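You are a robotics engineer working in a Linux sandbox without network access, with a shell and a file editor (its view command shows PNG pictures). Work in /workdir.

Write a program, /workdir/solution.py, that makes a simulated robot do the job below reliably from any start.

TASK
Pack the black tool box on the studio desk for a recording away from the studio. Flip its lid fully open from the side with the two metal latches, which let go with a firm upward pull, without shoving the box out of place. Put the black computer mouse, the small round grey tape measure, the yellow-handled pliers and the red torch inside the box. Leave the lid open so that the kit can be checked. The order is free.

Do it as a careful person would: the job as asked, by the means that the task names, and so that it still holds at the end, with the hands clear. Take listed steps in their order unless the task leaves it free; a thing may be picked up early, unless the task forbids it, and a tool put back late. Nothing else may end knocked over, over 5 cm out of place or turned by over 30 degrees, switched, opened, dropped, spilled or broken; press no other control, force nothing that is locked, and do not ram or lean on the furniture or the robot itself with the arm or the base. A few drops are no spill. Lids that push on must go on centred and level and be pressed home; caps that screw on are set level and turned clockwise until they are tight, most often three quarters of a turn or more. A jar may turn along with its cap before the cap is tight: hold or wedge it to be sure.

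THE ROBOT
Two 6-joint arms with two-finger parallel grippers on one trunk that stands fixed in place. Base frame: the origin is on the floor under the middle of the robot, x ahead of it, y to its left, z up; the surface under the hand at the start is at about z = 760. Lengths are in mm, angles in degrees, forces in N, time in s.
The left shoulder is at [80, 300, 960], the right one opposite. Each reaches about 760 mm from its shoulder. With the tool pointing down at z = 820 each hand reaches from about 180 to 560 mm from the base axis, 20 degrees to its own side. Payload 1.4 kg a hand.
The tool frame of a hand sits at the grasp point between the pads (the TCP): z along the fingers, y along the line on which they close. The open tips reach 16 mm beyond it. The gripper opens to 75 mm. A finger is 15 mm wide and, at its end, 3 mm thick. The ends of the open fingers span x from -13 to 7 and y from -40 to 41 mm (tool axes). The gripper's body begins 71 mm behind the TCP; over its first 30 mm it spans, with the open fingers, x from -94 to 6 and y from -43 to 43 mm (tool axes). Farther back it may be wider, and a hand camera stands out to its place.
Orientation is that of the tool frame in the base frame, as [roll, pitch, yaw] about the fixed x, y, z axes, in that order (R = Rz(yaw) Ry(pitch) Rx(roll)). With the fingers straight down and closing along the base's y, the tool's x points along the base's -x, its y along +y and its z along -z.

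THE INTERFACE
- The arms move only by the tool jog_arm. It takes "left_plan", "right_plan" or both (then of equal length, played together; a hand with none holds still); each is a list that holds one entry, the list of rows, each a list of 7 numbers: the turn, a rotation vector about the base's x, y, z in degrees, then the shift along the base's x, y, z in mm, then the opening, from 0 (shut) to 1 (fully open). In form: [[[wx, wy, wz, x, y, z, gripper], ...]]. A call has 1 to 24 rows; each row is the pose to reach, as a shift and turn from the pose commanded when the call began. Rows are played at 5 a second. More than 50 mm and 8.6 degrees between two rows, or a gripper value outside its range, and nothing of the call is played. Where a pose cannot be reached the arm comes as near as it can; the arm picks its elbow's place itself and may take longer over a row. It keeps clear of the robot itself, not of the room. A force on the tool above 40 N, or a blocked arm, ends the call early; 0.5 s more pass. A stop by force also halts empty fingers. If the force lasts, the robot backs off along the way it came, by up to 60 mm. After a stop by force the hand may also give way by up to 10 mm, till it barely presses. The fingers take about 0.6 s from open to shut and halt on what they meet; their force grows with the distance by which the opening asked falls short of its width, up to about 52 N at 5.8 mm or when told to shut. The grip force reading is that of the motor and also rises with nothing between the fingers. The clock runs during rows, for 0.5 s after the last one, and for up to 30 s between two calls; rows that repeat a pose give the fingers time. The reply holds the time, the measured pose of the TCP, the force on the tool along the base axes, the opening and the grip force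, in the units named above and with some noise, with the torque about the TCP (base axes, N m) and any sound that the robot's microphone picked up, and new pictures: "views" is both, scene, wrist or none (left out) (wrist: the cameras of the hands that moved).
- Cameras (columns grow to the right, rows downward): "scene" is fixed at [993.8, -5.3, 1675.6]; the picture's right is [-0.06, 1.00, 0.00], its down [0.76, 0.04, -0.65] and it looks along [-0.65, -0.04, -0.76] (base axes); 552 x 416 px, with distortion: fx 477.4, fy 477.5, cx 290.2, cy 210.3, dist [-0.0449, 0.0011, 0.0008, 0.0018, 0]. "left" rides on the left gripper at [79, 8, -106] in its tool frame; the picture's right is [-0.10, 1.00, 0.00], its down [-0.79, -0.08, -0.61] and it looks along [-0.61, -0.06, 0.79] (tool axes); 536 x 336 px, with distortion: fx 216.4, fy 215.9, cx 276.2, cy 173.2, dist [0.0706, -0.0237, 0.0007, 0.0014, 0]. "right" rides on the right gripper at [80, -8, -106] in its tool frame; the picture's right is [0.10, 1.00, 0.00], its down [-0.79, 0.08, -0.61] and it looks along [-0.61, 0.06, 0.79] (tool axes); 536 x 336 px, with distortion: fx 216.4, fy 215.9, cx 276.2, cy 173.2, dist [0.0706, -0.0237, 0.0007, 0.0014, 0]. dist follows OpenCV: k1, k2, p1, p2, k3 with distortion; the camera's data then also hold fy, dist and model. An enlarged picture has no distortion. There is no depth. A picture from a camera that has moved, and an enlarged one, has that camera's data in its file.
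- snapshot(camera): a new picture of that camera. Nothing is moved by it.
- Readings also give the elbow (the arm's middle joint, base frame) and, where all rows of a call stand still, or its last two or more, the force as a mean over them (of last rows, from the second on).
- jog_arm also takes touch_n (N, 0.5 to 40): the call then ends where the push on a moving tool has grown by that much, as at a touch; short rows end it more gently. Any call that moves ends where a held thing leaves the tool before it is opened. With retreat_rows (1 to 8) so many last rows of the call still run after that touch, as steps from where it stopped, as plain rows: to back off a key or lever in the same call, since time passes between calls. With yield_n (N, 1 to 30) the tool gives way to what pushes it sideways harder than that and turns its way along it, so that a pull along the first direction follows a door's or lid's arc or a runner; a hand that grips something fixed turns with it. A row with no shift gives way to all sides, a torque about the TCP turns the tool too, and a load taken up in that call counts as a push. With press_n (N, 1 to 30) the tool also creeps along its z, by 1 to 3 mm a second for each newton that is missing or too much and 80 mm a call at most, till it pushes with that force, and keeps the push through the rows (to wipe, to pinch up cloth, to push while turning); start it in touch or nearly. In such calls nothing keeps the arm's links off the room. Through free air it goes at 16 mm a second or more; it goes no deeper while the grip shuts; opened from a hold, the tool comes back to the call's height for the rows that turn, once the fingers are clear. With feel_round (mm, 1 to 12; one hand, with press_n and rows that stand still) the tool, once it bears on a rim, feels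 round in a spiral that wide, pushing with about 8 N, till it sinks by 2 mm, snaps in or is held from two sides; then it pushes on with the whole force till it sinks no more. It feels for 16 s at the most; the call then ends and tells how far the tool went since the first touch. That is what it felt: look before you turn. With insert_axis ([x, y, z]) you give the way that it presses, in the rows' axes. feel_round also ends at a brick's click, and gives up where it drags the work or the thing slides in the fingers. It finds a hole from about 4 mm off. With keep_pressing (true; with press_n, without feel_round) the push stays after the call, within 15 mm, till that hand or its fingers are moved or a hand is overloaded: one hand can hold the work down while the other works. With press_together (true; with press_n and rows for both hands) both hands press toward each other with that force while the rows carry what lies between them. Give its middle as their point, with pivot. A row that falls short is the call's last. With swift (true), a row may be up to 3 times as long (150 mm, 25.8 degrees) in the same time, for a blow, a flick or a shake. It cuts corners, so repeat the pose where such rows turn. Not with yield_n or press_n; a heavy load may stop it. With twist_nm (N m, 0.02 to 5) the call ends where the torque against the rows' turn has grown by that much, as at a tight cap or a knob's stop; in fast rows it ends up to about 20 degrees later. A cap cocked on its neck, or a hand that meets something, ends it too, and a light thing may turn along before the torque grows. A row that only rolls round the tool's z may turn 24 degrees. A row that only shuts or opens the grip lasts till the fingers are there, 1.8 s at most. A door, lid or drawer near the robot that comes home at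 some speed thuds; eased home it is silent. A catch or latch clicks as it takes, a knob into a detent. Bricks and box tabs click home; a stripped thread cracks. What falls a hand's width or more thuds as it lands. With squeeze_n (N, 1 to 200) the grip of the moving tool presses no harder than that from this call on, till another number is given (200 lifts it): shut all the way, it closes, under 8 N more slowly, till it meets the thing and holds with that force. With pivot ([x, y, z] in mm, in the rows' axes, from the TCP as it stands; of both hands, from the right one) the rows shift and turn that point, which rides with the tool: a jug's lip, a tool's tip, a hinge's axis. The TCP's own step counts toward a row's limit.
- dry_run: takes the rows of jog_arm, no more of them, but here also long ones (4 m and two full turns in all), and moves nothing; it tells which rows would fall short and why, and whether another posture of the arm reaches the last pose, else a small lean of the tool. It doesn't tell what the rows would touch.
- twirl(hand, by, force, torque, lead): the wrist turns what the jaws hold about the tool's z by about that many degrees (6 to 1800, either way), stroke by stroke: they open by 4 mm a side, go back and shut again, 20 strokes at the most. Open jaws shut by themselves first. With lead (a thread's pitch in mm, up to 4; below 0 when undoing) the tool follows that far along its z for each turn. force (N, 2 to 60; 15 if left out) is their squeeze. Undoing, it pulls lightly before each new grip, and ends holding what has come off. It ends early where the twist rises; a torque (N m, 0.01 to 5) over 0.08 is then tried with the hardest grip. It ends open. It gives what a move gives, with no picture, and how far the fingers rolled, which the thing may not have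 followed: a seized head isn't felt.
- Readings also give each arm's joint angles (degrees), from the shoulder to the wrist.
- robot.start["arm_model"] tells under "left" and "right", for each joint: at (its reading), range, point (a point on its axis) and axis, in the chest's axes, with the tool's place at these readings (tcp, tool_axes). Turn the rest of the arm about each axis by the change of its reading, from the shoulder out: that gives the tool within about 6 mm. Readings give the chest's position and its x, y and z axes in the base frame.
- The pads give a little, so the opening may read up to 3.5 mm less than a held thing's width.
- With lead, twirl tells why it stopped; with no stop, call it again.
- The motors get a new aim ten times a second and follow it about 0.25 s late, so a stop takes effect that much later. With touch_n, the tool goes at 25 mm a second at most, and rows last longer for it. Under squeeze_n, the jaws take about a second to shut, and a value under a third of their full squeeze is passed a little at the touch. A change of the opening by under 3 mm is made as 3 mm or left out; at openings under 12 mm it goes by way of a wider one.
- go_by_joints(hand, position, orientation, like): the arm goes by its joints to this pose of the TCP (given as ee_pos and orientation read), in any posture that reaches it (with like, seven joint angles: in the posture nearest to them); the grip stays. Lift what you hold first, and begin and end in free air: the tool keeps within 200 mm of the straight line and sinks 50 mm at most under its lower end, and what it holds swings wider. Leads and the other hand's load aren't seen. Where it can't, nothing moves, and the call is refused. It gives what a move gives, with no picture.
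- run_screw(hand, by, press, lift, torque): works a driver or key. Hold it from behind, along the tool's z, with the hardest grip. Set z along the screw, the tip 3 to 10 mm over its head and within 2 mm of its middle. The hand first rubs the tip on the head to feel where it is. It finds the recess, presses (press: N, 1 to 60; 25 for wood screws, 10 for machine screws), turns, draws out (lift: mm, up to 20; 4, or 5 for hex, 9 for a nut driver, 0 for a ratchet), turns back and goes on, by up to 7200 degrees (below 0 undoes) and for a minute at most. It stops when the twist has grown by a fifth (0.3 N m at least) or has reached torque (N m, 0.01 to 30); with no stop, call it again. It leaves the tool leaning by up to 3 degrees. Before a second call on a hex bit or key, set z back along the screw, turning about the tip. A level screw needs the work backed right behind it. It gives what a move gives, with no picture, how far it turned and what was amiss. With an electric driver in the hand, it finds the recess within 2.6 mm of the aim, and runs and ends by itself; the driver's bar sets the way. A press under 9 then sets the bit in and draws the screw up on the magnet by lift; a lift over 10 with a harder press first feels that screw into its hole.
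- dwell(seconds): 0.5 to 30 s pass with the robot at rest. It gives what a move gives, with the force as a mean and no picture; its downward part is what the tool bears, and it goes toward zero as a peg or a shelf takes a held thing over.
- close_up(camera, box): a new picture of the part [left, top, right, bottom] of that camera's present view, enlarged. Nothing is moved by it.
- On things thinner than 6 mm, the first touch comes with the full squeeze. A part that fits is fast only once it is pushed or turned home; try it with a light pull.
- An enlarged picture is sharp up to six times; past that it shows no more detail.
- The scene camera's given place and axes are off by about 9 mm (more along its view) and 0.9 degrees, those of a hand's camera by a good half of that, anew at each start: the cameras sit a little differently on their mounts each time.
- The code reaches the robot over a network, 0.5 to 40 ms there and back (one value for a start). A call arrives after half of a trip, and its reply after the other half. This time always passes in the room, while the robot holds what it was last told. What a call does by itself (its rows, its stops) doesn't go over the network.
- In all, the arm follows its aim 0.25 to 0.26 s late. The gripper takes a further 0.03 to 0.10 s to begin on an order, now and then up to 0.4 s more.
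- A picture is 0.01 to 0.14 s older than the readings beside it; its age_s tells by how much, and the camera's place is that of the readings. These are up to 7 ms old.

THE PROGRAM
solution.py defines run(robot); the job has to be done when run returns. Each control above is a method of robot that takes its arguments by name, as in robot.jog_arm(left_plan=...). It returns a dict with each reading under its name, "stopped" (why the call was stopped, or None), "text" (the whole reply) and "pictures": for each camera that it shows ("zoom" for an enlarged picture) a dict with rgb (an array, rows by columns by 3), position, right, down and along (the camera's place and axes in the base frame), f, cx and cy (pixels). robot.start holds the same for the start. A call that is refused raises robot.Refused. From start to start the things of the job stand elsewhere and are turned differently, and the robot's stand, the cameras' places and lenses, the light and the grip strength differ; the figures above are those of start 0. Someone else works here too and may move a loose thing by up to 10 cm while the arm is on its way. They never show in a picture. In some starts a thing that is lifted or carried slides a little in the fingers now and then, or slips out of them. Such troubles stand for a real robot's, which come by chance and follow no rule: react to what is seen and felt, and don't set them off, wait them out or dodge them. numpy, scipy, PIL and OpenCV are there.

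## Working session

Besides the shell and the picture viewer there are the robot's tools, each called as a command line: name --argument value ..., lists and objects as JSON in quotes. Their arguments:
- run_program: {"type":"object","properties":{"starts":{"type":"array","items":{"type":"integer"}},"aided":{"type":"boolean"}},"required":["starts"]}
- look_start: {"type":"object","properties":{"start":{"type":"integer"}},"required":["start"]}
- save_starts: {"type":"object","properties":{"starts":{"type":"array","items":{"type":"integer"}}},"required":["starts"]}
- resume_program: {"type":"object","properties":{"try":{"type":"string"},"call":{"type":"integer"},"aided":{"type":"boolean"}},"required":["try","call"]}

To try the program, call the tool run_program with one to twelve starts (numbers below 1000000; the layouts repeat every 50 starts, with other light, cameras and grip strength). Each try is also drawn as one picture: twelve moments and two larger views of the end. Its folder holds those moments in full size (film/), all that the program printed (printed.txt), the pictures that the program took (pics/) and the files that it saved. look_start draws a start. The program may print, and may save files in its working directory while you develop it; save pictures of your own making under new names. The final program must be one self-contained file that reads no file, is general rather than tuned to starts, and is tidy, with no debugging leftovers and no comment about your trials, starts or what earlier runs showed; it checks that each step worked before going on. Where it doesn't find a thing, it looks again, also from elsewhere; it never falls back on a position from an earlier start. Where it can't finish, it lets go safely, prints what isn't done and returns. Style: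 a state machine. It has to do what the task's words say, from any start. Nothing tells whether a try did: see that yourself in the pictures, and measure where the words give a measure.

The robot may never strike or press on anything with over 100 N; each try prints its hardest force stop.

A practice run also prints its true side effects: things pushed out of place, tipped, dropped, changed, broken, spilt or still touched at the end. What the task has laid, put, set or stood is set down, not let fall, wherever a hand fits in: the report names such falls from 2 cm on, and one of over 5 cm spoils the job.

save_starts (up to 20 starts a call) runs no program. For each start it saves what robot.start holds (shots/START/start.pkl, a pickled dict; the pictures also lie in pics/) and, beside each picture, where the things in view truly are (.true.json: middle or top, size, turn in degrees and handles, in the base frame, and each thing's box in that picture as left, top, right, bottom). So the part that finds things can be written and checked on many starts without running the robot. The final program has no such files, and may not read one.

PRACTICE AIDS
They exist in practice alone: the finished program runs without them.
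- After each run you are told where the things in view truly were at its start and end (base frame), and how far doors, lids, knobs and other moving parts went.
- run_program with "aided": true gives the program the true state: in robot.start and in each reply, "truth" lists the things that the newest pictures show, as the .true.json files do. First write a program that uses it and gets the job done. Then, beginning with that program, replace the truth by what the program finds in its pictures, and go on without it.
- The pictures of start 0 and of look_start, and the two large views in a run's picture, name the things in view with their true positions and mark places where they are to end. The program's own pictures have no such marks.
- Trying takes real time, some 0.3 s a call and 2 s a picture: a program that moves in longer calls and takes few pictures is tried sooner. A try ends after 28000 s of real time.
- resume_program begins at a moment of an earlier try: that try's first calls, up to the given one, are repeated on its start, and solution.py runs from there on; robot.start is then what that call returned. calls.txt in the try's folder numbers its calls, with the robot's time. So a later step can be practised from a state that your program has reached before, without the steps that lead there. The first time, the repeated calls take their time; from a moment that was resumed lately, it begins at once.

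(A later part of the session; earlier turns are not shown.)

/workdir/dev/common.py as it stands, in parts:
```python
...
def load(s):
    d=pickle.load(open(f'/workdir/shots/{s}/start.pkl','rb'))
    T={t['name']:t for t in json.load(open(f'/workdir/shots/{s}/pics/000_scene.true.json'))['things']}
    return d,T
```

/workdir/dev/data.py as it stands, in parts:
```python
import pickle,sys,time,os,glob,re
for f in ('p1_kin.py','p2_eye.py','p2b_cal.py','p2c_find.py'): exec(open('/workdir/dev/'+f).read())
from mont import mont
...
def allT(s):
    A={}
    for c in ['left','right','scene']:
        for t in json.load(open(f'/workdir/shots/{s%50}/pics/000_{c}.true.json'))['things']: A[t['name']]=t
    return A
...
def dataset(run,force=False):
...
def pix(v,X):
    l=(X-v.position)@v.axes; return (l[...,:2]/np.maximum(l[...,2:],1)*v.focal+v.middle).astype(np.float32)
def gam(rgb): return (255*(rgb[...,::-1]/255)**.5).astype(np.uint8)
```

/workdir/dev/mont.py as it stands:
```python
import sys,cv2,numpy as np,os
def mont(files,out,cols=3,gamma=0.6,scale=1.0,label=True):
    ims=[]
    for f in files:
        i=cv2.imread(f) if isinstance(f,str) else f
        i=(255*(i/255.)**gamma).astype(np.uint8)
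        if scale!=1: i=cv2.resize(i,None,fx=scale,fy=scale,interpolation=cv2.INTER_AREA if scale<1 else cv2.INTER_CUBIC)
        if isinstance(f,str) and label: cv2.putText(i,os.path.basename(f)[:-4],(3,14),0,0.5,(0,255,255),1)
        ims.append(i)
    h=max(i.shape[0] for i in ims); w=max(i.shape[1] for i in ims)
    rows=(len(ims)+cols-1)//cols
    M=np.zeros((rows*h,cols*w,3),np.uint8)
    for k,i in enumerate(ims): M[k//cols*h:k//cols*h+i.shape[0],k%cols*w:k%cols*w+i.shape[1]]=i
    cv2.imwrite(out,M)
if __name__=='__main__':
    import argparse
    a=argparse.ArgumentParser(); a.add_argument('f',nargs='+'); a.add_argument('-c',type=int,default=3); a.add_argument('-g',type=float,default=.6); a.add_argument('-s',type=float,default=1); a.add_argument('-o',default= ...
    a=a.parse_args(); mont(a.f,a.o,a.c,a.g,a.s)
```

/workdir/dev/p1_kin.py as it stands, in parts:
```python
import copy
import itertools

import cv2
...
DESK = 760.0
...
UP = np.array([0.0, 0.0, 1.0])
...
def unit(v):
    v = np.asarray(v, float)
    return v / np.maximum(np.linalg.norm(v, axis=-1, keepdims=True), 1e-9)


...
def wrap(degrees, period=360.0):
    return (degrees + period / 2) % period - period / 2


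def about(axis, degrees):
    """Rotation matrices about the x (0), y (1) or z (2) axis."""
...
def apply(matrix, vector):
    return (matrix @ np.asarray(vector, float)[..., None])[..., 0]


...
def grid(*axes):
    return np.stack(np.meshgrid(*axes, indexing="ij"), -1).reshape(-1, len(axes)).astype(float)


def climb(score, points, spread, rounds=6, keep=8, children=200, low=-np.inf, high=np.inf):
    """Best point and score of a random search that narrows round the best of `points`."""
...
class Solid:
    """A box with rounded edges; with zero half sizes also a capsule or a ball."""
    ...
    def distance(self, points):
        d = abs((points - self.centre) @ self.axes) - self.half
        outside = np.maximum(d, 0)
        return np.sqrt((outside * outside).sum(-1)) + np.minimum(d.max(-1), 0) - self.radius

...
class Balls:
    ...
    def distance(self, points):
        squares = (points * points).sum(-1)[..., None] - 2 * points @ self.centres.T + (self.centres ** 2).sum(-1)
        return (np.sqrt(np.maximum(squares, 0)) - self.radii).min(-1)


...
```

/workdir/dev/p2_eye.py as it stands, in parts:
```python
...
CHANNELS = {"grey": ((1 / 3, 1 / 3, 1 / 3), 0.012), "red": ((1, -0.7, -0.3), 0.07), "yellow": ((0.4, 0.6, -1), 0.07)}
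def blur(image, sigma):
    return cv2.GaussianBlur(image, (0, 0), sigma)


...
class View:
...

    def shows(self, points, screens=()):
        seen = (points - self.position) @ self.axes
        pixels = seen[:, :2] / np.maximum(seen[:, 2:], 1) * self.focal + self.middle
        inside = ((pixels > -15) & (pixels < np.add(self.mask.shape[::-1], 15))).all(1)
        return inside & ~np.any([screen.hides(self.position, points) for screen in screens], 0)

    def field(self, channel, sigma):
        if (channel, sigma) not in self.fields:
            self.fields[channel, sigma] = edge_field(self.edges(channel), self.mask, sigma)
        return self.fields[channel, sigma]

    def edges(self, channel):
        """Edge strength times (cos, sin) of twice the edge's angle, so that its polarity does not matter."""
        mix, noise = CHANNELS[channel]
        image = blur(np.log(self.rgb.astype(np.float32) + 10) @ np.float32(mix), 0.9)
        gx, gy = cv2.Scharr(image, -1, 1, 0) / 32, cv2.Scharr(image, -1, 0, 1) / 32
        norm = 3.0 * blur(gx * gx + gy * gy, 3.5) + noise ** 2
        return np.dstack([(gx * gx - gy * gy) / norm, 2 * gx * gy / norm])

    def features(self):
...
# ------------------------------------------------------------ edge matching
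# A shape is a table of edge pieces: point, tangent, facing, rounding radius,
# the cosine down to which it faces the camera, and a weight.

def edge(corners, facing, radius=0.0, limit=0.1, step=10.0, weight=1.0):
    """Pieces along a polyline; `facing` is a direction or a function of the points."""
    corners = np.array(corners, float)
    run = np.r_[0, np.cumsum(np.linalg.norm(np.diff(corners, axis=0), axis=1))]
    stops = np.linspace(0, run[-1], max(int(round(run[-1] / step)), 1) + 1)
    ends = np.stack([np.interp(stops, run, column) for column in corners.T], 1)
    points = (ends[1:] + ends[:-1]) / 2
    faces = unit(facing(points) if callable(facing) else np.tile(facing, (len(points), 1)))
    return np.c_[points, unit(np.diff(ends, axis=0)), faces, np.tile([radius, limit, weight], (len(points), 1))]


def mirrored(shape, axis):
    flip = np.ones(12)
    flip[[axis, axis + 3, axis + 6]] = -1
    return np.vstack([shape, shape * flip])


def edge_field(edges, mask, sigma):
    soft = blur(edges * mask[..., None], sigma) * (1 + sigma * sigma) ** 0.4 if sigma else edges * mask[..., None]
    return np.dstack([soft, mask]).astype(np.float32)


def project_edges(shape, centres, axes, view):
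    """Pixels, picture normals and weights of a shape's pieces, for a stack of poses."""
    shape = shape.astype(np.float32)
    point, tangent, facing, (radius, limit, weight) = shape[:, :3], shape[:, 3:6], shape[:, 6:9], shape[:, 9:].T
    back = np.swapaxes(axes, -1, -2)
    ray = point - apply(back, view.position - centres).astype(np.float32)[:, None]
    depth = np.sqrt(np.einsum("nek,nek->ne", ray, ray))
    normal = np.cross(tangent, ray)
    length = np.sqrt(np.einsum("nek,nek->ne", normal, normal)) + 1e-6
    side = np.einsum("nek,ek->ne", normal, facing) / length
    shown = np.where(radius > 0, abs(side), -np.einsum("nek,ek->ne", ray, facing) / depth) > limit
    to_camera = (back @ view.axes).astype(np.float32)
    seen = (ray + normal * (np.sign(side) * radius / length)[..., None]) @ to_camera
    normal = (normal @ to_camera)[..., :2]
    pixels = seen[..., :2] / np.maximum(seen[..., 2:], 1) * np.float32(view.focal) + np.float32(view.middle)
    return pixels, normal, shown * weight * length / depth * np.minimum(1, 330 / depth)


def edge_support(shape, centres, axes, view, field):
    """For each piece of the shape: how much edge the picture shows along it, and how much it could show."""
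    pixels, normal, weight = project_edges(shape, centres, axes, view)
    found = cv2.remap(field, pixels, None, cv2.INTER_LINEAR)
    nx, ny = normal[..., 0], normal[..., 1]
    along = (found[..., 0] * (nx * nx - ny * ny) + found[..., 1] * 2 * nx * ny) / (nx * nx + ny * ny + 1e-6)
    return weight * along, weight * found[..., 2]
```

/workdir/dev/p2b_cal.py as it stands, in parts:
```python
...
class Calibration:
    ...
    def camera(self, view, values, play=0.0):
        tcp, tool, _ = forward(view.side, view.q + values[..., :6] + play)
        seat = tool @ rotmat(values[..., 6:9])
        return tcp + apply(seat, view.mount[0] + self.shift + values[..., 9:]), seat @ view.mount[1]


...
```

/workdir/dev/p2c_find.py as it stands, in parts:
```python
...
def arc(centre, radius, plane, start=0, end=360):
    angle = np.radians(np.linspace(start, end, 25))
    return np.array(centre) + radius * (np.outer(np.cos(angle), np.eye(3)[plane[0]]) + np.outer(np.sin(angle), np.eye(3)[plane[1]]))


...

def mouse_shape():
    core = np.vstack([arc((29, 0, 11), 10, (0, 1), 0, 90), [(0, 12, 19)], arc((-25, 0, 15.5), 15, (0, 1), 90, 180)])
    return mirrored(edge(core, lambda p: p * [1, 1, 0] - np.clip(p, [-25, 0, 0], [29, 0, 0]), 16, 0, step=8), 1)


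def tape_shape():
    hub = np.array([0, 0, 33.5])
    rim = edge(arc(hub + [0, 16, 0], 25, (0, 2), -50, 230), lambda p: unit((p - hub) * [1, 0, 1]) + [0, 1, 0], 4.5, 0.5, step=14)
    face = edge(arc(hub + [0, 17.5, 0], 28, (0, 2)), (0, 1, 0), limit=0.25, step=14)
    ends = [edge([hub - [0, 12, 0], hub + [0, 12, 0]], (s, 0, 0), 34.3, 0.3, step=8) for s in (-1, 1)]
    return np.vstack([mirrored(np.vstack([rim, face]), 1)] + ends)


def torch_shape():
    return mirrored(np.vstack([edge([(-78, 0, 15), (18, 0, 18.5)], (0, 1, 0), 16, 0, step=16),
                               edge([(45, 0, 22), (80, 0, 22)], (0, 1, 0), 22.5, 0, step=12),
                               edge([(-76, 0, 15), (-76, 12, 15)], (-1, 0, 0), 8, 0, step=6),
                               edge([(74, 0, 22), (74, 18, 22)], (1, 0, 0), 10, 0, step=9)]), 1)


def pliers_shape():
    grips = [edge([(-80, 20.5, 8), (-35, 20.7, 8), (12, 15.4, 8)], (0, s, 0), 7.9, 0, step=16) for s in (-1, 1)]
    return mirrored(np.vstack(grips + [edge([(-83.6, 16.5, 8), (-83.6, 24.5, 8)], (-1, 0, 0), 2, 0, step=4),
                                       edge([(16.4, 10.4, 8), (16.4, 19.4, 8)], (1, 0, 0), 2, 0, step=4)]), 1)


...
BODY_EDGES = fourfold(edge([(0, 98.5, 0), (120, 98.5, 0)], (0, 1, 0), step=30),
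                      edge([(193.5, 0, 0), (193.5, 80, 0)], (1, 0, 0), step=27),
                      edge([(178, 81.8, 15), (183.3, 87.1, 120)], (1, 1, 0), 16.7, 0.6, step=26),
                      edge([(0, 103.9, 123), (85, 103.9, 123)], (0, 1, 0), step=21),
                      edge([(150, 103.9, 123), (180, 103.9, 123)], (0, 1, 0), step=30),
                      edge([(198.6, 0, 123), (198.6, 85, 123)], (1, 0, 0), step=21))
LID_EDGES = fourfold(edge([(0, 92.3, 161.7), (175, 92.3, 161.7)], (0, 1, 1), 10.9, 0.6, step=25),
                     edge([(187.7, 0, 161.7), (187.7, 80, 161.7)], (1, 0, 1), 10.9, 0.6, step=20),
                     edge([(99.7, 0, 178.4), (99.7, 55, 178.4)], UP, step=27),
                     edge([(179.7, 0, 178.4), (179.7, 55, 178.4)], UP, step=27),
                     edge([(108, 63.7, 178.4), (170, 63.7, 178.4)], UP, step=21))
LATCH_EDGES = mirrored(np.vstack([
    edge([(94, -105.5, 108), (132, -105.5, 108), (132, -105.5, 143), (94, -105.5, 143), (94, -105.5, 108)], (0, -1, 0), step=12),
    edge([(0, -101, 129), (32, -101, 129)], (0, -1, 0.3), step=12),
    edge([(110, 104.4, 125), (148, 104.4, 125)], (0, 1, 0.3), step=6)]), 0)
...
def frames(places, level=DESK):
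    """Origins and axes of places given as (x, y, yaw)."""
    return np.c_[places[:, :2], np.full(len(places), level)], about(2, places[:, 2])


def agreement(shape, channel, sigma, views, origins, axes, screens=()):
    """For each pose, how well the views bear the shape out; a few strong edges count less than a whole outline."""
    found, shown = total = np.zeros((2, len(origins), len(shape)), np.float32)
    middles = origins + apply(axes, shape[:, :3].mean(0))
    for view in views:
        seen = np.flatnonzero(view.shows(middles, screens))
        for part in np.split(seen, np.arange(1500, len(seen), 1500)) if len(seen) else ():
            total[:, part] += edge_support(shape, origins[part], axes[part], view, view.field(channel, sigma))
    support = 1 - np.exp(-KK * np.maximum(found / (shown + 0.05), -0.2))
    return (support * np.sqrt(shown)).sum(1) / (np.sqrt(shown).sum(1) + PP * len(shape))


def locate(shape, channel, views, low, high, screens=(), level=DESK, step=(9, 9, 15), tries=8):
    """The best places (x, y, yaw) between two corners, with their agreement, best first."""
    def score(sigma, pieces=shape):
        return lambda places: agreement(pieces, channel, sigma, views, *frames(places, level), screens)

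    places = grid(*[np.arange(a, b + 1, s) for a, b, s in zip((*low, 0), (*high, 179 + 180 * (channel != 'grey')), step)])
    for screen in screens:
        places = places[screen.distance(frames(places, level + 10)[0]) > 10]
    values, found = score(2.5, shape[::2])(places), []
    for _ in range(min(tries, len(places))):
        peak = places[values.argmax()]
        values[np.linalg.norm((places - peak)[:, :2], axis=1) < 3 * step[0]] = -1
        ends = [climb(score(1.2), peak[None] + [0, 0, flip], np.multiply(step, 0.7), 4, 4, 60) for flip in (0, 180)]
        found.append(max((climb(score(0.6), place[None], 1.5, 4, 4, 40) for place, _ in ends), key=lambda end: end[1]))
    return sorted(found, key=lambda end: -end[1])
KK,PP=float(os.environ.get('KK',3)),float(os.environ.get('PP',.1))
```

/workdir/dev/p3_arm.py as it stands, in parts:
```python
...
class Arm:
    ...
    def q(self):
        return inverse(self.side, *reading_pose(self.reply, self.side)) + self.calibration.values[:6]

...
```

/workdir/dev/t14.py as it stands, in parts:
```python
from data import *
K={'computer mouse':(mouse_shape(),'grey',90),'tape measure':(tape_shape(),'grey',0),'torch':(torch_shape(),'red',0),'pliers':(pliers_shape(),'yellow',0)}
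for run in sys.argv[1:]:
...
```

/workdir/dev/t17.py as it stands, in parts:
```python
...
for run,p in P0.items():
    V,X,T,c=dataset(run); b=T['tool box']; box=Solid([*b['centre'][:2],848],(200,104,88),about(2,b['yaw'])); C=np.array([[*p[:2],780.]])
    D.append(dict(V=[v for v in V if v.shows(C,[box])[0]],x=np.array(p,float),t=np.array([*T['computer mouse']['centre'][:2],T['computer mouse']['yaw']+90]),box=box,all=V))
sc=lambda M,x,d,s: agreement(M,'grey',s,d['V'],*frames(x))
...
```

```bash
cd /workdir/dev; export OMP_NUM_THREADS=1 OPENBLAS_NUM_THREADS=1
python - <<'E'
s=open('p2c_find.py').read()
a=s.index("def mouse_shape"); b=s.index("def tape_shape")
s=s[:a]+'''def mouse_shape():
    core = np.vstack([arc((29, 0, 10), 11, (0, 1), 0, 90), [(5, 10, 17)], arc((-24.3, 0, 16), 13.8, (0, 1), 90, 180)])
    outline = edge(core, lambda p: p * [1, 1, 0] - np.clip(p, [-24.3, 0, 0], [29, 0, 0]), 16, 0, step=8)
    wheel = edge([(17.5, 0, 32.5), (17.5, 3.7, 32.5), (36, 3.7, 29.5), (36, 0, 29.5)], UP, limit=0.3, step=5)
    return mirrored(np.vstack([outline, wheel]), 1)


'''+s[b:]
open('p2c_find.py','w').write(s)
E
cat > t18.py <<'E'
from data import *
K={'computer mouse':(mouse_shape(),90,np.c_[grid([-40,-25,-10,5],[-14,0,14]),[28]*12],(56,32)),'tape measure':(tape_shape(),0,np.c_[grid([-20,0,20],[-8,0,8]),[55]*9],(36,17))}
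out=[]
for run in sys.argv[1:]:
    V,X,T,c=dataset(run); b=T['tool box']; box=Solid([*b['centre'][:2],848],(200,104,88),about(2,b['yaw']))
    for v in V:
        im=blur(np.log(v.rgb.astype(np.float32).mean(2)+10),.9); v.g=np.hypot(cv2.Scharr(im,-1,1,0),cv2.Scharr(im,-1,0,1))/32
    for n,(M,da,inner,hs) in K.items():
        F=locate(M,'grey',V,(170,-560),(760,440),[box],tries=25); seen=[]
        for p,s in F:
            if any(np.linalg.norm(p[:2]-q[:2])<25 for q in seen): continue
            seen.append(p); o,R=frames(p[None]); t=np.linspace(0,6.28,24); ring=np.c_[(hs[0]+22)*np.cos(t),(hs[1]+22)*np.sin(t),0*t]; rec=[]
            for v in V:
                if v.shows(o+[0,0,20],[box])[0]:
                    f,w=edge_support(M,o,R,v,v.field('grey',.6)); g=[]
                    for P in (inner,ring):
                        px=pix(v,(P@R[0].T+o)[None]); g.append((cv2.remap(v.g,px,None,1)[0],cv2.remap(v.mask,px,None,0)[0]))
                    rec.append((f[0],w[0],g))
            out.append(dict(run=run,n=n,p=p,s=s,ok=np.linalg.norm(p[:2]-T[n]['centre'][:2])<30,rec=rec))
pickle.dump(out,open('/tmp/cand_%s.pkl'%sys.argv[1],'wb'))
E
(KK=4 python t18.py 015_start1 015_start3 017_start2 & KK=4 python t18.py 015_start10 015_start22 017_start7; wait)
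cat > t19.py <<'E'
import pickle,glob,numpy as np
C=sum([pickle.load(open(f,'rb')) for f in glob.glob('/tmp/cand_*.pkl')],[])
def feats(c):
    f=np.array([r[0] for r in c['rec']]); w=np.array([r[1] for r in c['rec']]); a=f/(w+1e-3)
    cl=[]
    for k in(0,1):
        g=np.array([r[2][k][0] for r in c['rec']]); m=np.array([r[2][k][1] for r in c['rec']]); cl.append((g**2/(g**2+.06**2)*m).sum()/(m.sum()+1e-3))
    return dict(s=c['s'],lin=f.sum()/w.sum(),pv=((1-np.exp(-4*np.maximum(a,-.2)))*w).sum()/w.sum(),W=w.sum()/w.shape[1],cov=(w.sum(0)>.3).mean(),inn=cl[0],ring=cl[1])
for n in ('computer mouse','tape measure'):
    print(n)
    for ok in(1,0):
        for c in sorted([c for c in C if c['n']==n and c['ok']==ok],key=lambda c:-c['s'])[:12]: print(ok,c['run'],c['p'].round(),' '.join('%s %.2f'%kv for kv in feats(c).items()))
E
python t19.py
```

```text
computer mouse
1 017_start7 [ 568. -396.   45.] s 0.67 lin 0.36 pv 0.57 W 4.82 cov 1.00 inn 0.45 ring 0.35
1 017_start2 [ 485. -273.  154.] s 0.66 lin 0.35 pv 0.54 W 8.68 cov 1.00 inn 0.39 ring 0.23
1 015_start1 [ 589. -361.  224.] s 0.64 lin 0.44 pv 0.60 W 2.60 cov 1.00 inn 0.65 ring 0.32
1 015_start22 [ 533. -311.   63.] s 0.62 lin 0.33 pv 0.54 W 5.04 cov 1.00 inn 0.42 ring 0.33
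1 015_start10 [ 540. -236.  291.] s 0.62 lin 0.31 pv 0.48 W 5.70 cov 1.00 inn 0.47 ring 0.31
1 015_start3 [ 544. -215.  167.] s 0.61 lin 0.32 pv 0.44 W 5.23 cov 1.00 inn 0.54 ring 0.27
0 015_start22 [ 697. -424.  290.] s 0.63 lin 0.36 pv 0.52 W 2.22 cov 1.00 inn 0.67 ring 0.50
0 015_start10 [ 686. -431.  286.] s 0.61 lin 0.35 pv 0.51 W 1.85 cov 1.00 inn 0.58 ring 0.46
0 017_start7 [ 215. -556.    4.] s 0.59 lin 0.50 pv 0.79 W 0.23 cov 0.50 inn 0.18 ring 0.12
0 015_start3 [ 648. -343.  277.] s 0.56 lin 0.27 pv 0.46 W 2.90 cov 1.00 inn 0.65 ring 0.46
0 015_start1 [ 704. -449.  275.] s 0.56 lin 0.32 pv 0.46 W 2.48 cov 1.00 inn 0.66 ring 0.56
0 015_start22 [ 698. -396.   61.] s 0.56 lin 0.38 pv 0.55 W 3.08 cov 1.00 inn 0.63 ring 0.55
0 015_start22 [ 178. -499.  296.] s 0.55 lin 0.35 pv 0.54 W 0.67 cov 1.00 inn 0.74 ring 0.66
0 017_start7 [ 649. -462.  281.] s 0.55 lin 0.30 pv 0.43 W 2.21 cov 1.00 inn 0.65 ring 0.46
0 015_start22 [ 172. -470.  276.] s 0.54 lin 0.34 pv 0.52 W 0.55 cov 0.74 inn 0.53 ring 0.61
0 015_start1 [657. 446. 101.] s 0.54 lin 0.26 pv 0.46 W 1.90 cov 1.00 inn 0.14 ring 0.43
0 015_start1 [ 165. -546.  343.] s 0.53 lin 0.47 pv 0.68 W 0.27 cov 0.65 inn 0.42 ring 0.66
0 015_start1 [ 694. -485.   48.] s 0.53 lin 0.31 pv 0.43 W 2.58 cov 1.00 inn 0.54 ring 0.56
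tape measure
1 015_start10 [369. 159.  21.] s 0.71 lin 0.42 pv 0.59 W 3.24 cov 1.00 inn 0.34 ring 0.26
1 017_start7 [341. 233. 250.] s 0.71 lin 0.45 pv 0.55 W 3.15 cov 0.74 inn 0.34 ring 0.24
1 017_start2 [338. 160. 286.] s 0.69 lin 0.41 pv 0.57 W 3.33 cov 1.00 inn 0.37 ring 0.31
1 015_start3 [309. 187. 242.] s 0.67 lin 0.42 pv 0.59 W 3.32 cov 0.96 inn 0.40 ring 0.26
1 015_start1 [318. 221. 275.] s 0.67 lin 0.39 pv 0.58 W 1.68 cov 0.74 inn 0.38 ring 0.24
1 015_start22 [374. 253.  90.] s 0.58 lin 0.39 pv 0.46 W 1.74 cov 0.70 inn 0.33 ring 0.27
1 015_start1 [280. 233.  80.] s 0.27 lin 0.14 pv 0.16 W 1.08 cov 0.46 inn 0.31 ring 0.35
0 015_start1 [197. 221.  90.] s 0.59 lin 0.43 pv 0.44 W 0.50 cov 0.42 inn 0.38 ring 0.27
0 015_start1 [201. 458. 267.] s 0.56 lin 0.89 pv 0.92 W 0.08 cov 0.12 inn 0.57 ring 0.56
0 017_start2 [ 531. -540.  306.] s 0.52 lin 0.28 pv 0.37 W 1.26 cov 0.62 inn 0.35 ring 0.35
0 015_start1 [200. 413. 267.] s 0.52 lin 0.76 pv 0.85 W 0.09 cov 0.16 inn 0.52 ring 0.49
0 015_start22 [670. 419. 318.] s 0.51 lin 0.31 pv 0.40 W 2.13 cov 0.68 inn 0.53 ring 0.46
0 015_start10 [770. 286. 345.] s 0.50 lin 0.96 pv 0.97 W 0.08 cov 0.12 inn 0.00 ring 0.45
0 015_start1 [682. 361. 310.] s 0.50 lin 0.25 pv 0.33 W 0.44 cov 0.62 inn 0.68 ring 0.37
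0 015_start10 [731. 295. 168.] s 0.49 lin 0.96 pv 0.97 W 0.08 cov 0.12 inn 0.00 ring 0.42
0 015_start3 [575. 419. 334.] s 0.49 lin 0.66 pv 0.80 W 0.13 cov 0.16 inn 0.04 ring 0.20
0 015_start22 [182. 181. 269.] s 0.48 lin 0.42 pv 0.70 W 0.17 cov 0.32 inn 0.37 ring 0.27
0 015_start1 [199. 379.  90.] s 0.48 lin 0.65 pv 0.77 W 0.09 cov 0.16 inn 0.47 ring 0.48
0 015_start3 [ 514. -480.  136.] s 0.48 lin 0.37 pv 0.53 W 0.74 cov 0.54 inn 0.34 ring 0.31
```

```bash
cd /workdir/dev; export OMP_NUM_THREADS=1 OPENBLAS_NUM_THREADS=1
cat > t20.py <<'E'
from t15 import *
A=[allT(s) for s in range(50)]
for n in('tumbler','mug','water bottle','controller arm key','notepad'):
    c=np.array([a[n]['centre'] for a in A if n in a]); print(n,len(c),c.min(0),c.max(0))
print(set(k for a in A for k in a))
ims=[]
for run in '015_start1 017_start2 017_start7'.split():
    V,X,T,c=dataset(run); b=T['tool box']; box=Solid([*b['centre'][:2],848],(200,104,88),about(2,b['yaw']))
    for n,S,h in(('tumbler',130,80),('mug',130,80),('water bottle',130,130)):
        C=np.array(T[n]['centre'] if n in T else np.add(T['tumbler']['centre'],[100,900,60]))[None]; o=[]
        for v in V:
            if v.shows(C,[box])[0] and cv2.remap(v.mask,pix(v,C[None]),None,0)[0,0]:
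                c=pix(v,C)[0]; d=((C[0]-v.position)@v.axes)[2]; s=S/2/(h*216/d)
                o.append(cv2.warpAffine(gam(v.rgb),np.array([[s,0,S/2-s*c[0]],[0,s,S/2-s*c[1]]]),(S,S),flags=cv2.INTER_CUBIC))
        print(run,n,len(o),C); ims+=(o+[np.zeros((S,S,3),np.uint8)]*4)[:4]
mont(ims,'../view/v.png',12,1)
E
python t20.py
```

```text
tumbler 50 [ 490. -510.  806.] [ 640. -360.  806.]
mug 41 [ 520. -630.  807.] [ 670. -480.  807.]
water bottle 39 [590. 390. 866.] [740. 540. 866.]
controller arm key 40 [ 670. -250.  794.] [ 770. -100.  794.]
notepad 50 [380. 430. 764.] [530. 580. 764.]
{'tool box', 'controller play key', 'computer mouse', 'tool box lid', 'controller record key', 'transport controller', 'water bottle', 'controller level fader', 'tape measure', 'notepad', 'mug', 'lid', 'controller arm key', 'tumbler', 'controller stop key', 'controller bounce key', 'controller undo key', 'torch', 'pliers'}
015_start1 tumbler 7 [[ 590. -510.  806.]]
015_start1 mug 7 [[ 620. -630.  807.]]
015_start1 water bottle 7 [[690. 390. 866.]]
017_start2 tumbler 9 [[ 540. -460.  806.]]
017_start2 mug 5 [[ 570. -580.  807.]]
017_start2 water bottle 3 [[640. 440. 866.]]
017_start7 tumbler 6 [[ 540. -510.  806.]]
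017_start7 mug 7 [[640. 390. 866.]]
017_start7 water bottle 7 [[640. 390. 866.]]
```

View /workdir/view/v.png

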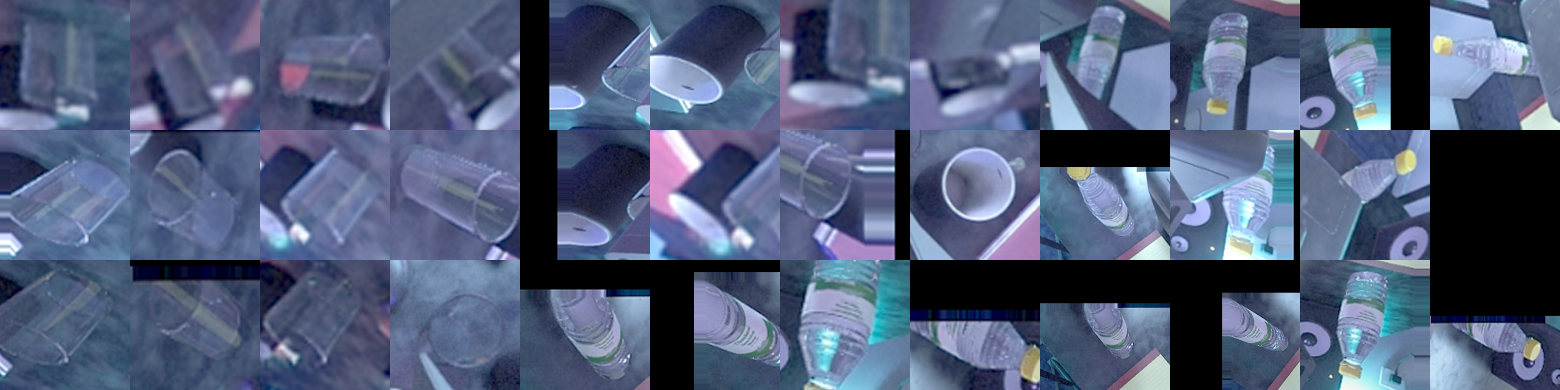

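```bash
cd /workdir/dev; export OMP_NUM_THREADS=1 OPENBLAS_NUM_THREADS=1
python - <<'E'
s=open('p2_eye.py').read()
a=s.index("def edge(corners"); 
s=s[:s.index("# A shape is a table")]+'''# A shape is a table of edge pieces: point, tangent, facing, rounding radius
# and the cosine down to which the piece faces the camera.

def edge(corners, facing, radius=0.0, limit=0.1, step=10.0):
    """Pieces along a polyline; `facing` is a direction or a function of the points."""
    corners = np.array(corners, float)
    run = np.r_[0, np.cumsum(np.linalg.norm(np.diff(corners, axis=0), axis=1))]
    stops = np.linspace(0, run[-1], max(int(round(run[-1] / step)), 1) + 1)
    ends = np.stack([np.interp(stops, run, column) for column in corners.T], 1)
    points = (ends[1:] + ends[:-1]) / 2
    faces = unit(facing(points) if callable(facing) else np.tile(facing, (len(points), 1)))
    return np.c_[points, unit(np.diff(ends, axis=0)), faces, np.tile([radius, limit], (len(points), 1))]


def mirrored(shape, axis):
    flip = np.ones(11)
    flip[[axis, axis + 3, axis + 6]] = -1
    return np.vstack([shape, shape * flip])


'''+s[s.index("def edge_field"):]
s=s.replace("point, tangent, facing, (radius, limit, weight) =","point, tangent, facing, (radius, limit) =").replace("shown * weight * length","shown * length")
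s=s.replace('''    def shows(self, points, screens=()):
        seen = (points - self.position) @ self.axes
        pixels = seen[:, :2] / np.maximum(seen[:, 2:], 1) * self.focal + self.middle
''','''    def pixels(self, points):
        seen = (points - self.position) @ self.axes
        return (seen[..., :2] / np.maximum(seen[..., 2:], 1) * self.focal + self.middle).astype(np.float32)

    def shows(self, points, screens=()):
        pixels = self.pixels(points)
''')
s=s.replace('''    def edges(self, channel):
        """Edge strength times (cos, sin) of twice the edge's angle, so that its polarity does not matter."""
        mix, noise = CHANNELS[channel]
        image = blur(np.log(self.rgb.astype(np.float32) + 10) @ np.float32(mix), 0.9)
        gx, gy = cv2.Scharr(image, -1, 1, 0) / 32, cv2.Scharr(image, -1, 0, 1) / 32
        norm = 3.0 * blur(gx * gx + gy * gy, 3.5) + noise ** 2
        return np.dstack([(gx * gx - gy * gy) / norm, 2 * gx * gy / norm])
''','''    def slopes(self, channel):
        image = blur(np.log(self.rgb.astype(np.float32) + 10) @ np.float32(CHANNELS[channel][0]), 0.9)
        return cv2.Scharr(image, -1, 1, 0) / 32, cv2.Scharr(image, -1, 0, 1) / 32

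    def edges(self, channel):
        """Edge strength times (cos, sin) of twice the edge's angle, so that its polarity does not matter."""
        gx, gy = self.slopes(channel)
        norm = 3.0 * blur(gx * gx + gy * gy, 3.5) + CHANNELS[channel][1] ** 2
        return np.dstack([(gx * gx - gy * gy) / norm, 2 * gx * gy / norm])

    @functools.cached_property
    def busy(self):
        """How much goes on near each pixel, beside the mask."""
        square = np.hypot(*self.slopes("grey")) ** 2
        return np.dstack([blur(square / (square + 0.06 ** 2), 2) * self.mask, self.mask]).astype(np.float32)
''')
open('p2_eye.py','w').write(s)
s=open('p1_kin.py').read().replace("import copy\n","import copy\nimport functools\n"); open('p1_kin.py','w').write(s)
s=open('p2c_find.py').read()
a=s.index("def agreement"); s=s[:a]+'''def agreement(shape, channel, sigma, views, origins, axes, screens=()):
    """For each pose, how well the views bear the shape out; a few strong edges count less than a whole outline."""
    found, shown = total = np.zeros((2, len(origins), len(shape)), np.float32)
    middles = origins + apply(axes, shape[:, :3].mean(0))
    for view in views:
        seen = np.flatnonzero(view.shows(middles, screens))
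        for part in np.split(seen, np.arange(1500, len(seen), 1500)) if len(seen) else ():
            total[:, part] += edge_support(shape, origins[part], axes[part], view, view.field(channel, sigma))
    support = 1 - np.exp(-4 * np.maximum(found / (shown + 0.05), -0.2))
    return (support * np.sqrt(shown)).sum(1) / (np.sqrt(shown).sum(1) + 0.35 * len(shape))


class Look:
    """How a kind of thing shows in pictures; `clear` are the half sizes of an oval of plain desk round it."""

    def __init__(self, shape, channel="grey", clear=None, step=(9, 9, 15), period=180):
        self.shape, self.channel, self.step, self.period = shape, channel, np.array(step, float), period
        self.ring = None if clear is None else arc((0, 0, 0), 1, (0, 1))[1::2] * (*clear, 0)

    def clutter(self, views, origins, axes, screens):
        total = np.tile([0.3, 1.0], (len(origins), 1))
        for view in views if self.ring is not None else ():
            seen = np.flatnonzero(view.shows(origins + 20 * UP, screens))
            for part in np.split(seen, np.arange(9000, len(seen), 9000)) if len(seen) else ():
                pixels = view.pixels(origins[part, None] + self.ring @ np.swapaxes(axes[part], 1, 2))
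                total[part] += cv2.remap(view.busy, pixels, None, cv2.INTER_LINEAR).sum(1)
        return np.maximum(total[:, 0] / total[:, 1] - 0.3, 0)

    def locate(self, views, low, high, screens=(), level=DESK, tries=8):
        """The best places (x, y, yaw) between two corners, with their scores, best first."""
        def score(places, sigma, thin=1, weight=0.0):
            poses = frames(places, level)
            value = agreement(self.shape[::thin], self.channel, sigma, views, *poses, screens)
            return value - weight * self.clutter(views, *poses, screens) if weight else value

        places = grid(*map(np.arange, (*low, 0), (*np.add(high, 1), self.period), self.step))
        for screen in screens:
            places = places[screen.distance(frames(places, level + 10)[0]) > 10]
        values, found = score(places, 2.5, 2, 0.4), []
        for _ in range(min(tries, len(places))):
            peak = places[values.argmax()]
            values[np.linalg.norm((places - peak)[:, :2], axis=1) < 3 * self.step[0]] = -1
            ends = [climb(lambda x: score(x, 1.2), peak[None] + [0, 0, flip], 0.7 * self.step, 4, 4, 60)[0]
                    for flip in ((0, 180) if self.period == 180 else (0,))]
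            place = max((climb(lambda x: score(x, 0.6), end[None], 1.5, 4, 4, 40) for end in ends), key=lambda end: end[1])[0]
            found.append((place, score(place[None], 0.6, 1, 0.6)[0]))
        return sorted(found, key=lambda end: -end[1])


def round_shape(rings, walls):
    """An upright vessel from its rings (height, radius) and straight walls (from, to, radius)."""
    return np.vstack([edge(arc((0, 0, z), r, (0, 1)), UP, limit=-2, step=14) for z, r in rings]
                     + [edge([(0, 0, a), (0, 0, b)], (s, 0, 0), r, -1, step=14) for a, b, r in walls for s in (-1, 1)])


BOX_LOOK = Look(np.vstack([BODY_EDGES, LID_EDGES]), step=(14, 14, 5), period=179)
CUP_LOOK = Look(round_shape([(92, 38)], [(8, 88, 38)]), step=(7, 7, 1), period=1)
BOTTLE_LOOK = Look(round_shape([(212, 15)], [(10, 150, 32), (195, 212, 15)]), step=(7, 7, 1), period=1)
'''
open('p2c_find.py','w').write(s)
E
cat > t14.py <<'E'
from data import *
K={'computer mouse':(Look(mouse_shape(),clear=(78,54)),90),'tape measure':(Look(tape_shape(),clear=(58,40)),0),'torch':(Look(torch_shape(),'red',period=360),0),'pliers':(Look(pliers_shape(),'yellow',period=360),0)}
for run in sys.argv[1:]:
    V,X,T,c=dataset(run); b=T['tool box']; ax=T['tool box lid']['axis']; yaw=np.degrees(np.arctan2(-ax[1],-ax[0])); t=time.time()
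    F=BOX_LOOK.locate(V,(330,-250),(760,350),tries=3)
    p=F[0][0]; l=agreement(LATCH_EDGES,'grey',.6,V,*frames(p+np.array([[0,0,0],[0,0,180]]))); p=p+[0,0,180*l.argmax()]
    o='%s box %.2f e%d a%d latch %.2f %.2f |'%(run,F[0][1],np.linalg.norm(p[:2]-b['centre'][:2]),wrap(p[2]-yaw),l.max(),l.min())
    box=Solid([*p[:2],848],(200,104,88),about(2,p[2]))
    for n,(L,da) in K.items():
        F=L.locate(V,(170,-560),(720,440),[box])
        ok=[np.linalg.norm(f[0][:2]-T[n]['centre'][:2])<40 for f in F]; g=[f for f,o in zip(F,ok) if o] or [(np.zeros(3),-1)]; w=[f for f,o in zip(F,ok) if not o]; o+=' %s %.2f/%.2f a%d'%(n[:4],g[0][1],w[0][1],wrap(g[0][0][2]-T[n]['yaw']-da))
    print(o,'%.0fs'%(time.time()-t),flush=True); tum=np.array(T['tumbler']['centre'][:2])
    f=lambda F,t:' '.join('%.2f(%d,%d)'%(s,*(p[:2]-t)) for p,s in F[:5])
    print('   cups',f(CUP_LOOK.locate(V,(200,-700),(800,700),[box]),tum),'| bottle',f(BOTTLE_LOOK.locate(V,(200,-700),(800,700),[box])[:3],tum+[100,900]))
E
(python t14.py 015_start1 015_start3 017_start2 > /tmp/a.txt 2>&1 &  python t14.py 015_start10 015_start22 017_start7 > /tmp/b.txt 2>&1; wait); cat /tmp/a.txt /tmp/b.txt
```

```text
015_start1 box 0.62 e12 a-1 latch 0.58 -0.02 | comp 0.55/0.42 a-3 tape 0.53/0.41 a-2 torc 0.80/0.39 a0 plie 0.76/0.61 a0 18s
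   cups 0.61(8,-115) 0.59(11,-116) 0.55(-6,-4) 0.44(126,895) 0.36(-387,158) | bottle 0.61(10,-14) 0.61(10,-14) 0.54(17,-9)
015_start3 box 0.69 e9 a-1 latch 0.55 0.13 | comp 0.55/0.42 a-2 tape 0.59/0.35 a-1 torc 0.69/0.29 a0 plie 0.75/0.55 a0 17s
   cups 0.63(-14,-8) 0.60(0,-121) 0.38(68,782) 0.37(42,795) 0.34(36,798) | bottle 0.44(6,-12) 0.43(1,-16) 0.32(-124,-903)
017_start2 box 0.65 e11 a1 latch 0.55 0.32 | comp 0.61/0.47 a2 tape 0.61/0.39 a-176 torc 0.51/0.29 a-174 plie 0.81/0.57 a2 18s
   cups 0.63(2,13) 0.60(23,-98) 0.60(23,-98) 0.57(21,-95) 0.48(110,909) | bottle 0.48(-23,4) 0.48(-23,4) 0.39(-9,-57)
015_start10 box 0.65 e11 a0 latch 0.53 0.08 | comp 0.55/0.42 a-2 tape 0.63/0.32 a1 torc 0.66/0.28 a0 plie 0.74/0.48 a0 19s
   cups 0.61(-5,-111) 0.59(-3,-113) 0.49(-20,0) 0.33(-373,206) 0.33(-376,143) | bottle 0.42(-69,259) 0.42(-69,262) 0.40(-8,-9)
015_start22 box 0.66 e3 a0 latch 0.53 0.16 | comp 0.56/0.44 a8 tape 0.48/0.33 a1 torc 0.49/0.33 a173 plie 0.75/0.58 a0 18s
   cups 0.58(4,-111) 0.44(222,321) 0.42(-343,768) 0.40(-15,5) 0.37(79,884) | bottle 0.62(1,-1) 0.62(0,-1) 0.54(-11,-13)
017_start7 box 0.61 e6 a-1 latch 0.49 0.22 | comp 0.56/0.41 a8 tape 0.61/0.29 a0 torc 0.79/0.33 a0 plie 0.73/0.47 a0 18s
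   cups 0.59(-14,-4) 0.58(1,-120) 0.58(1,-120) 0.57(-1,-115) 0.46(111,896) | bottle 0.65(3,-7) 0.65(3,-7) 0.31(-142,313)
```

```bash
cd /workdir/dev; export OMP_NUM_THREADS=1 OPENBLAS_NUM_THREADS=1
python - <<'E'
s=open('p2c_find.py').read()
s=s.replace("step=(9, 9, 15), period=180):","step=(9, 9, 15)):").replace("self.step, self.period = shape, channel, np.array(step, float), period","self.step = shape, channel, np.array(step, float)").replace("self.period), self.step","180), self.step")
s=s.replace('''            ends = [climb(lambda x: score(x, 1.2), peak[None] + [0, 0, flip], 0.7 * self.step, 4, 4, 60)[0]
                    for flip in ((0, 180) if self.period == 180 else (0,))]
''','''            flipped = peak + np.append(2 * (about(2, peak[2]) @ self.shape[:, :3].mean(0))[:2], 180)
            ends = [climb(lambda x: score(x, 1.2), start[None], 0.7 * self.step, 4, 4, 60)[0] for start in (peak, flipped)]
''').replace(", period=179","").replace("(7, 7, 1), period=1","(7, 7, 180)")
open('p2c_find.py','w').write(s)
s=open('t14.py').read().replace(",period=360",""); open('t14.py','w').write(s)
E
cat t8.py; (python t14.py 015_start1 015_start3 017_start2 > /tmp/a.txt 2>&1 &  python t14.py 015_start10 015_start22 017_start7 > /tmp/b.txt 2>&1; wait); cat /tmp/a.txt /tmp/b.txt | grep box; cat ../runs/017_start2/printed.txt | tail -22
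```

```text
exec(open('p1_kin.py').read()+open('p2_eye.py').read())
import pickle,sys
np.set_printoptions(precision=1,suppress=True,linewidth=200)
run,S,a,b=sys.argv[1],sys.argv[2],int(sys.argv[3]),int(sys.argv[4])
st,log=pickle.load(open(run+'/log.pkl','rb'))
aim=reading_pose(st,S)
for i,(n,kw,r) in enumerate(log):
    if S+'_plan' in kw:
        W=np.array(kw[S+'_plan'][0]); aim=(aim[0]+W[-1,3:6],rotmat(W[-1,:3])@aim[1])
        P,R=reading_pose(r,S); qr=inverse(S,P,R); qc=inverse(S,*aim)
        if r['stopped']: aim=(P,R)
        if a<=i+1<=b: print(i+1,len(W),'t',r['t'],'read',P,'aim-read',aim[0]-P,rotvec(aim[1]@R.T),'q',qr,'dq',qc-qr,r[S+'_force'],r[S+'_gripper_width'],[l for l in r['text'].split('\n') if not l.startswith(('left','right','chest','t:'))])
015_start1 box 0.62 e12 a-1 latch 0.57 -0.02 | comp 0.55/0.42 a-3 tape 0.53/0.41 a-2 torc 0.80/0.38 a0 plie 0.76/0.38 a0 15s
015_start3 box 0.69 e9 a-1 latch 0.55 0.13 | comp 0.55/0.42 a-2 tape 0.59/0.34 a-1 torc 0.69/0.29 a0 plie 0.75/0.34 a0 15s
017_start2 box 0.65 e11 a1 latch 0.55 0.31 | comp 0.61/0.43 a2 tape 0.60/0.39 a-176 torc 0.77/0.32 a2 plie 0.81/0.32 a2 15s
015_start10 box 0.65 e11 a0 latch 0.52 0.09 | comp 0.55/0.41 a-1 tape 0.63/0.27 a1 torc 0.66/0.28 a0 plie 0.74/0.36 a0 17s
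015_start22 box 0.66 e3 a0 latch 0.52 0.16 | comp 0.56/0.44 a8 tape 0.48/0.33 a1 torc 0.74/0.34 a0 plie 0.75/0.56 a0 16s
017_start7 box 0.61 e6 a-1 latch 0.49 0.22 | comp 0.56/0.41 a7 tape 0.61/0.29 a0 torc 0.79/0.33 a0 plie 0.73/0.36 a0 16s
matches 1183 4.74810528755188
[ 1.9  0.2  0.8  2.2 -2.4 -0.5  0.3 -0.1 -0.2 -0.3  0.4 -0.2] [-0.1  2.3 -3.9]
[ 0.9  0.2  0.3 -0.8  0.9  1.6  0.2 -0.2  0.  -0.8  0.2 -0.2] [-3.8  5.4  7.3]
grasp left [  0.5 -37.4  -1.5   0.1] 24.68920294154372
err [-0.4  0.2 45.8]
err [ 1.8 -0.2  5.5]
grip dz 4.5 [ 0.7 -7.2  4.5] F [-5.8, 2.3, 5.9] 22.4 lid -0.0 box [-0.  1.  1.] 0.0 0
 dz 4.9 [ 0.8 -7.4  4.9] F [-10.0, 1.6, 2.3] 22.4 lid -0.0 box [-0.  1.  1.] 0.0 0
 dz 5.5 [ 0.7 -7.3  5.5] F [-6.7, 0.9, 0.9] 22.4 lid -0.0 box [-0.  1.  1.] 0.0 0
 dz 6.3 [ 1.  -7.5  6.3] F [-8.2, 1.3, -0.7] 22.4 lid -0.0 box [-0.  1.  1.] 0.0 0
 dz 7.2 [ 0.5 -7.3  7.2] F [-0.8, 0.7, -2.3] 22.4 lid 0.0 box [-0.  2.  1.] 0.0 0
 dz 7.7 [-0.5 -6.2  7.7] F [-4.3, -0.4, -3.8] 22.3 lid 0.0 box [-1.1  3.   1. ] 0.0 0
 dz 8.2 [-1.2 -6.3  8.2] F [-14.3, 0.1, -8.6] 22.1 lid 0.1 box [-2.1  3.   1. ] -1.0 0
 dz 9.2 [-2.9 -6.2  9.2] F [-9.3, -0.5, -9.0] 22.1 lid 0.1 box [-3.1  3.9  1. ] -1.0 0
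 dz 9.9 [-5.8 -5.3  9.9] F [-9.3, -0.5, -11.0] 21.9 lid 0.1 box [-5.1  4.9  1. ] -2.0 0
 dz 10.3 [-7.7 -4.5 10.3] F [-8.8, -0.6, -12.9] 21.9 lid 0.1 box [-7.1  4.9  1. ] -2.0 0
up10 dz 10.9 [-9.4 -3.7 10.9] F [-13.8, -0.9, -16.2] 22.1 lid 0.1 box [-10.1   5.8   1. ] -3.0 0
up11 dz 18.4 [-10.6  -2.5  18.4] F [-4.3, 0.1, -11.0] 21.9 lid 3.9 box [-11.    1.8   1. ] -2.0 0
up12 dz 27.1 [-10.3  -0.2  27.1] F [-13.0, -0.1, -15.6] 22.3 lid 8.1 box [-11.   -0.2   1. ] -2.0 0
  call 74 heard: click
down dz 6.8 [-3.3 -7.1  6.8] F [1.3, 6.5, 11.3] 21.9 lid -0.0 box [-5.   1.9  1. ] -2.0 0
end dz 23.7 [ 0.2 -4.  23.7] F [-4.1, 0.0, -0.7] 50.0 lid -0.0 box [-4.   0.9  1. ] -2.0 0
```

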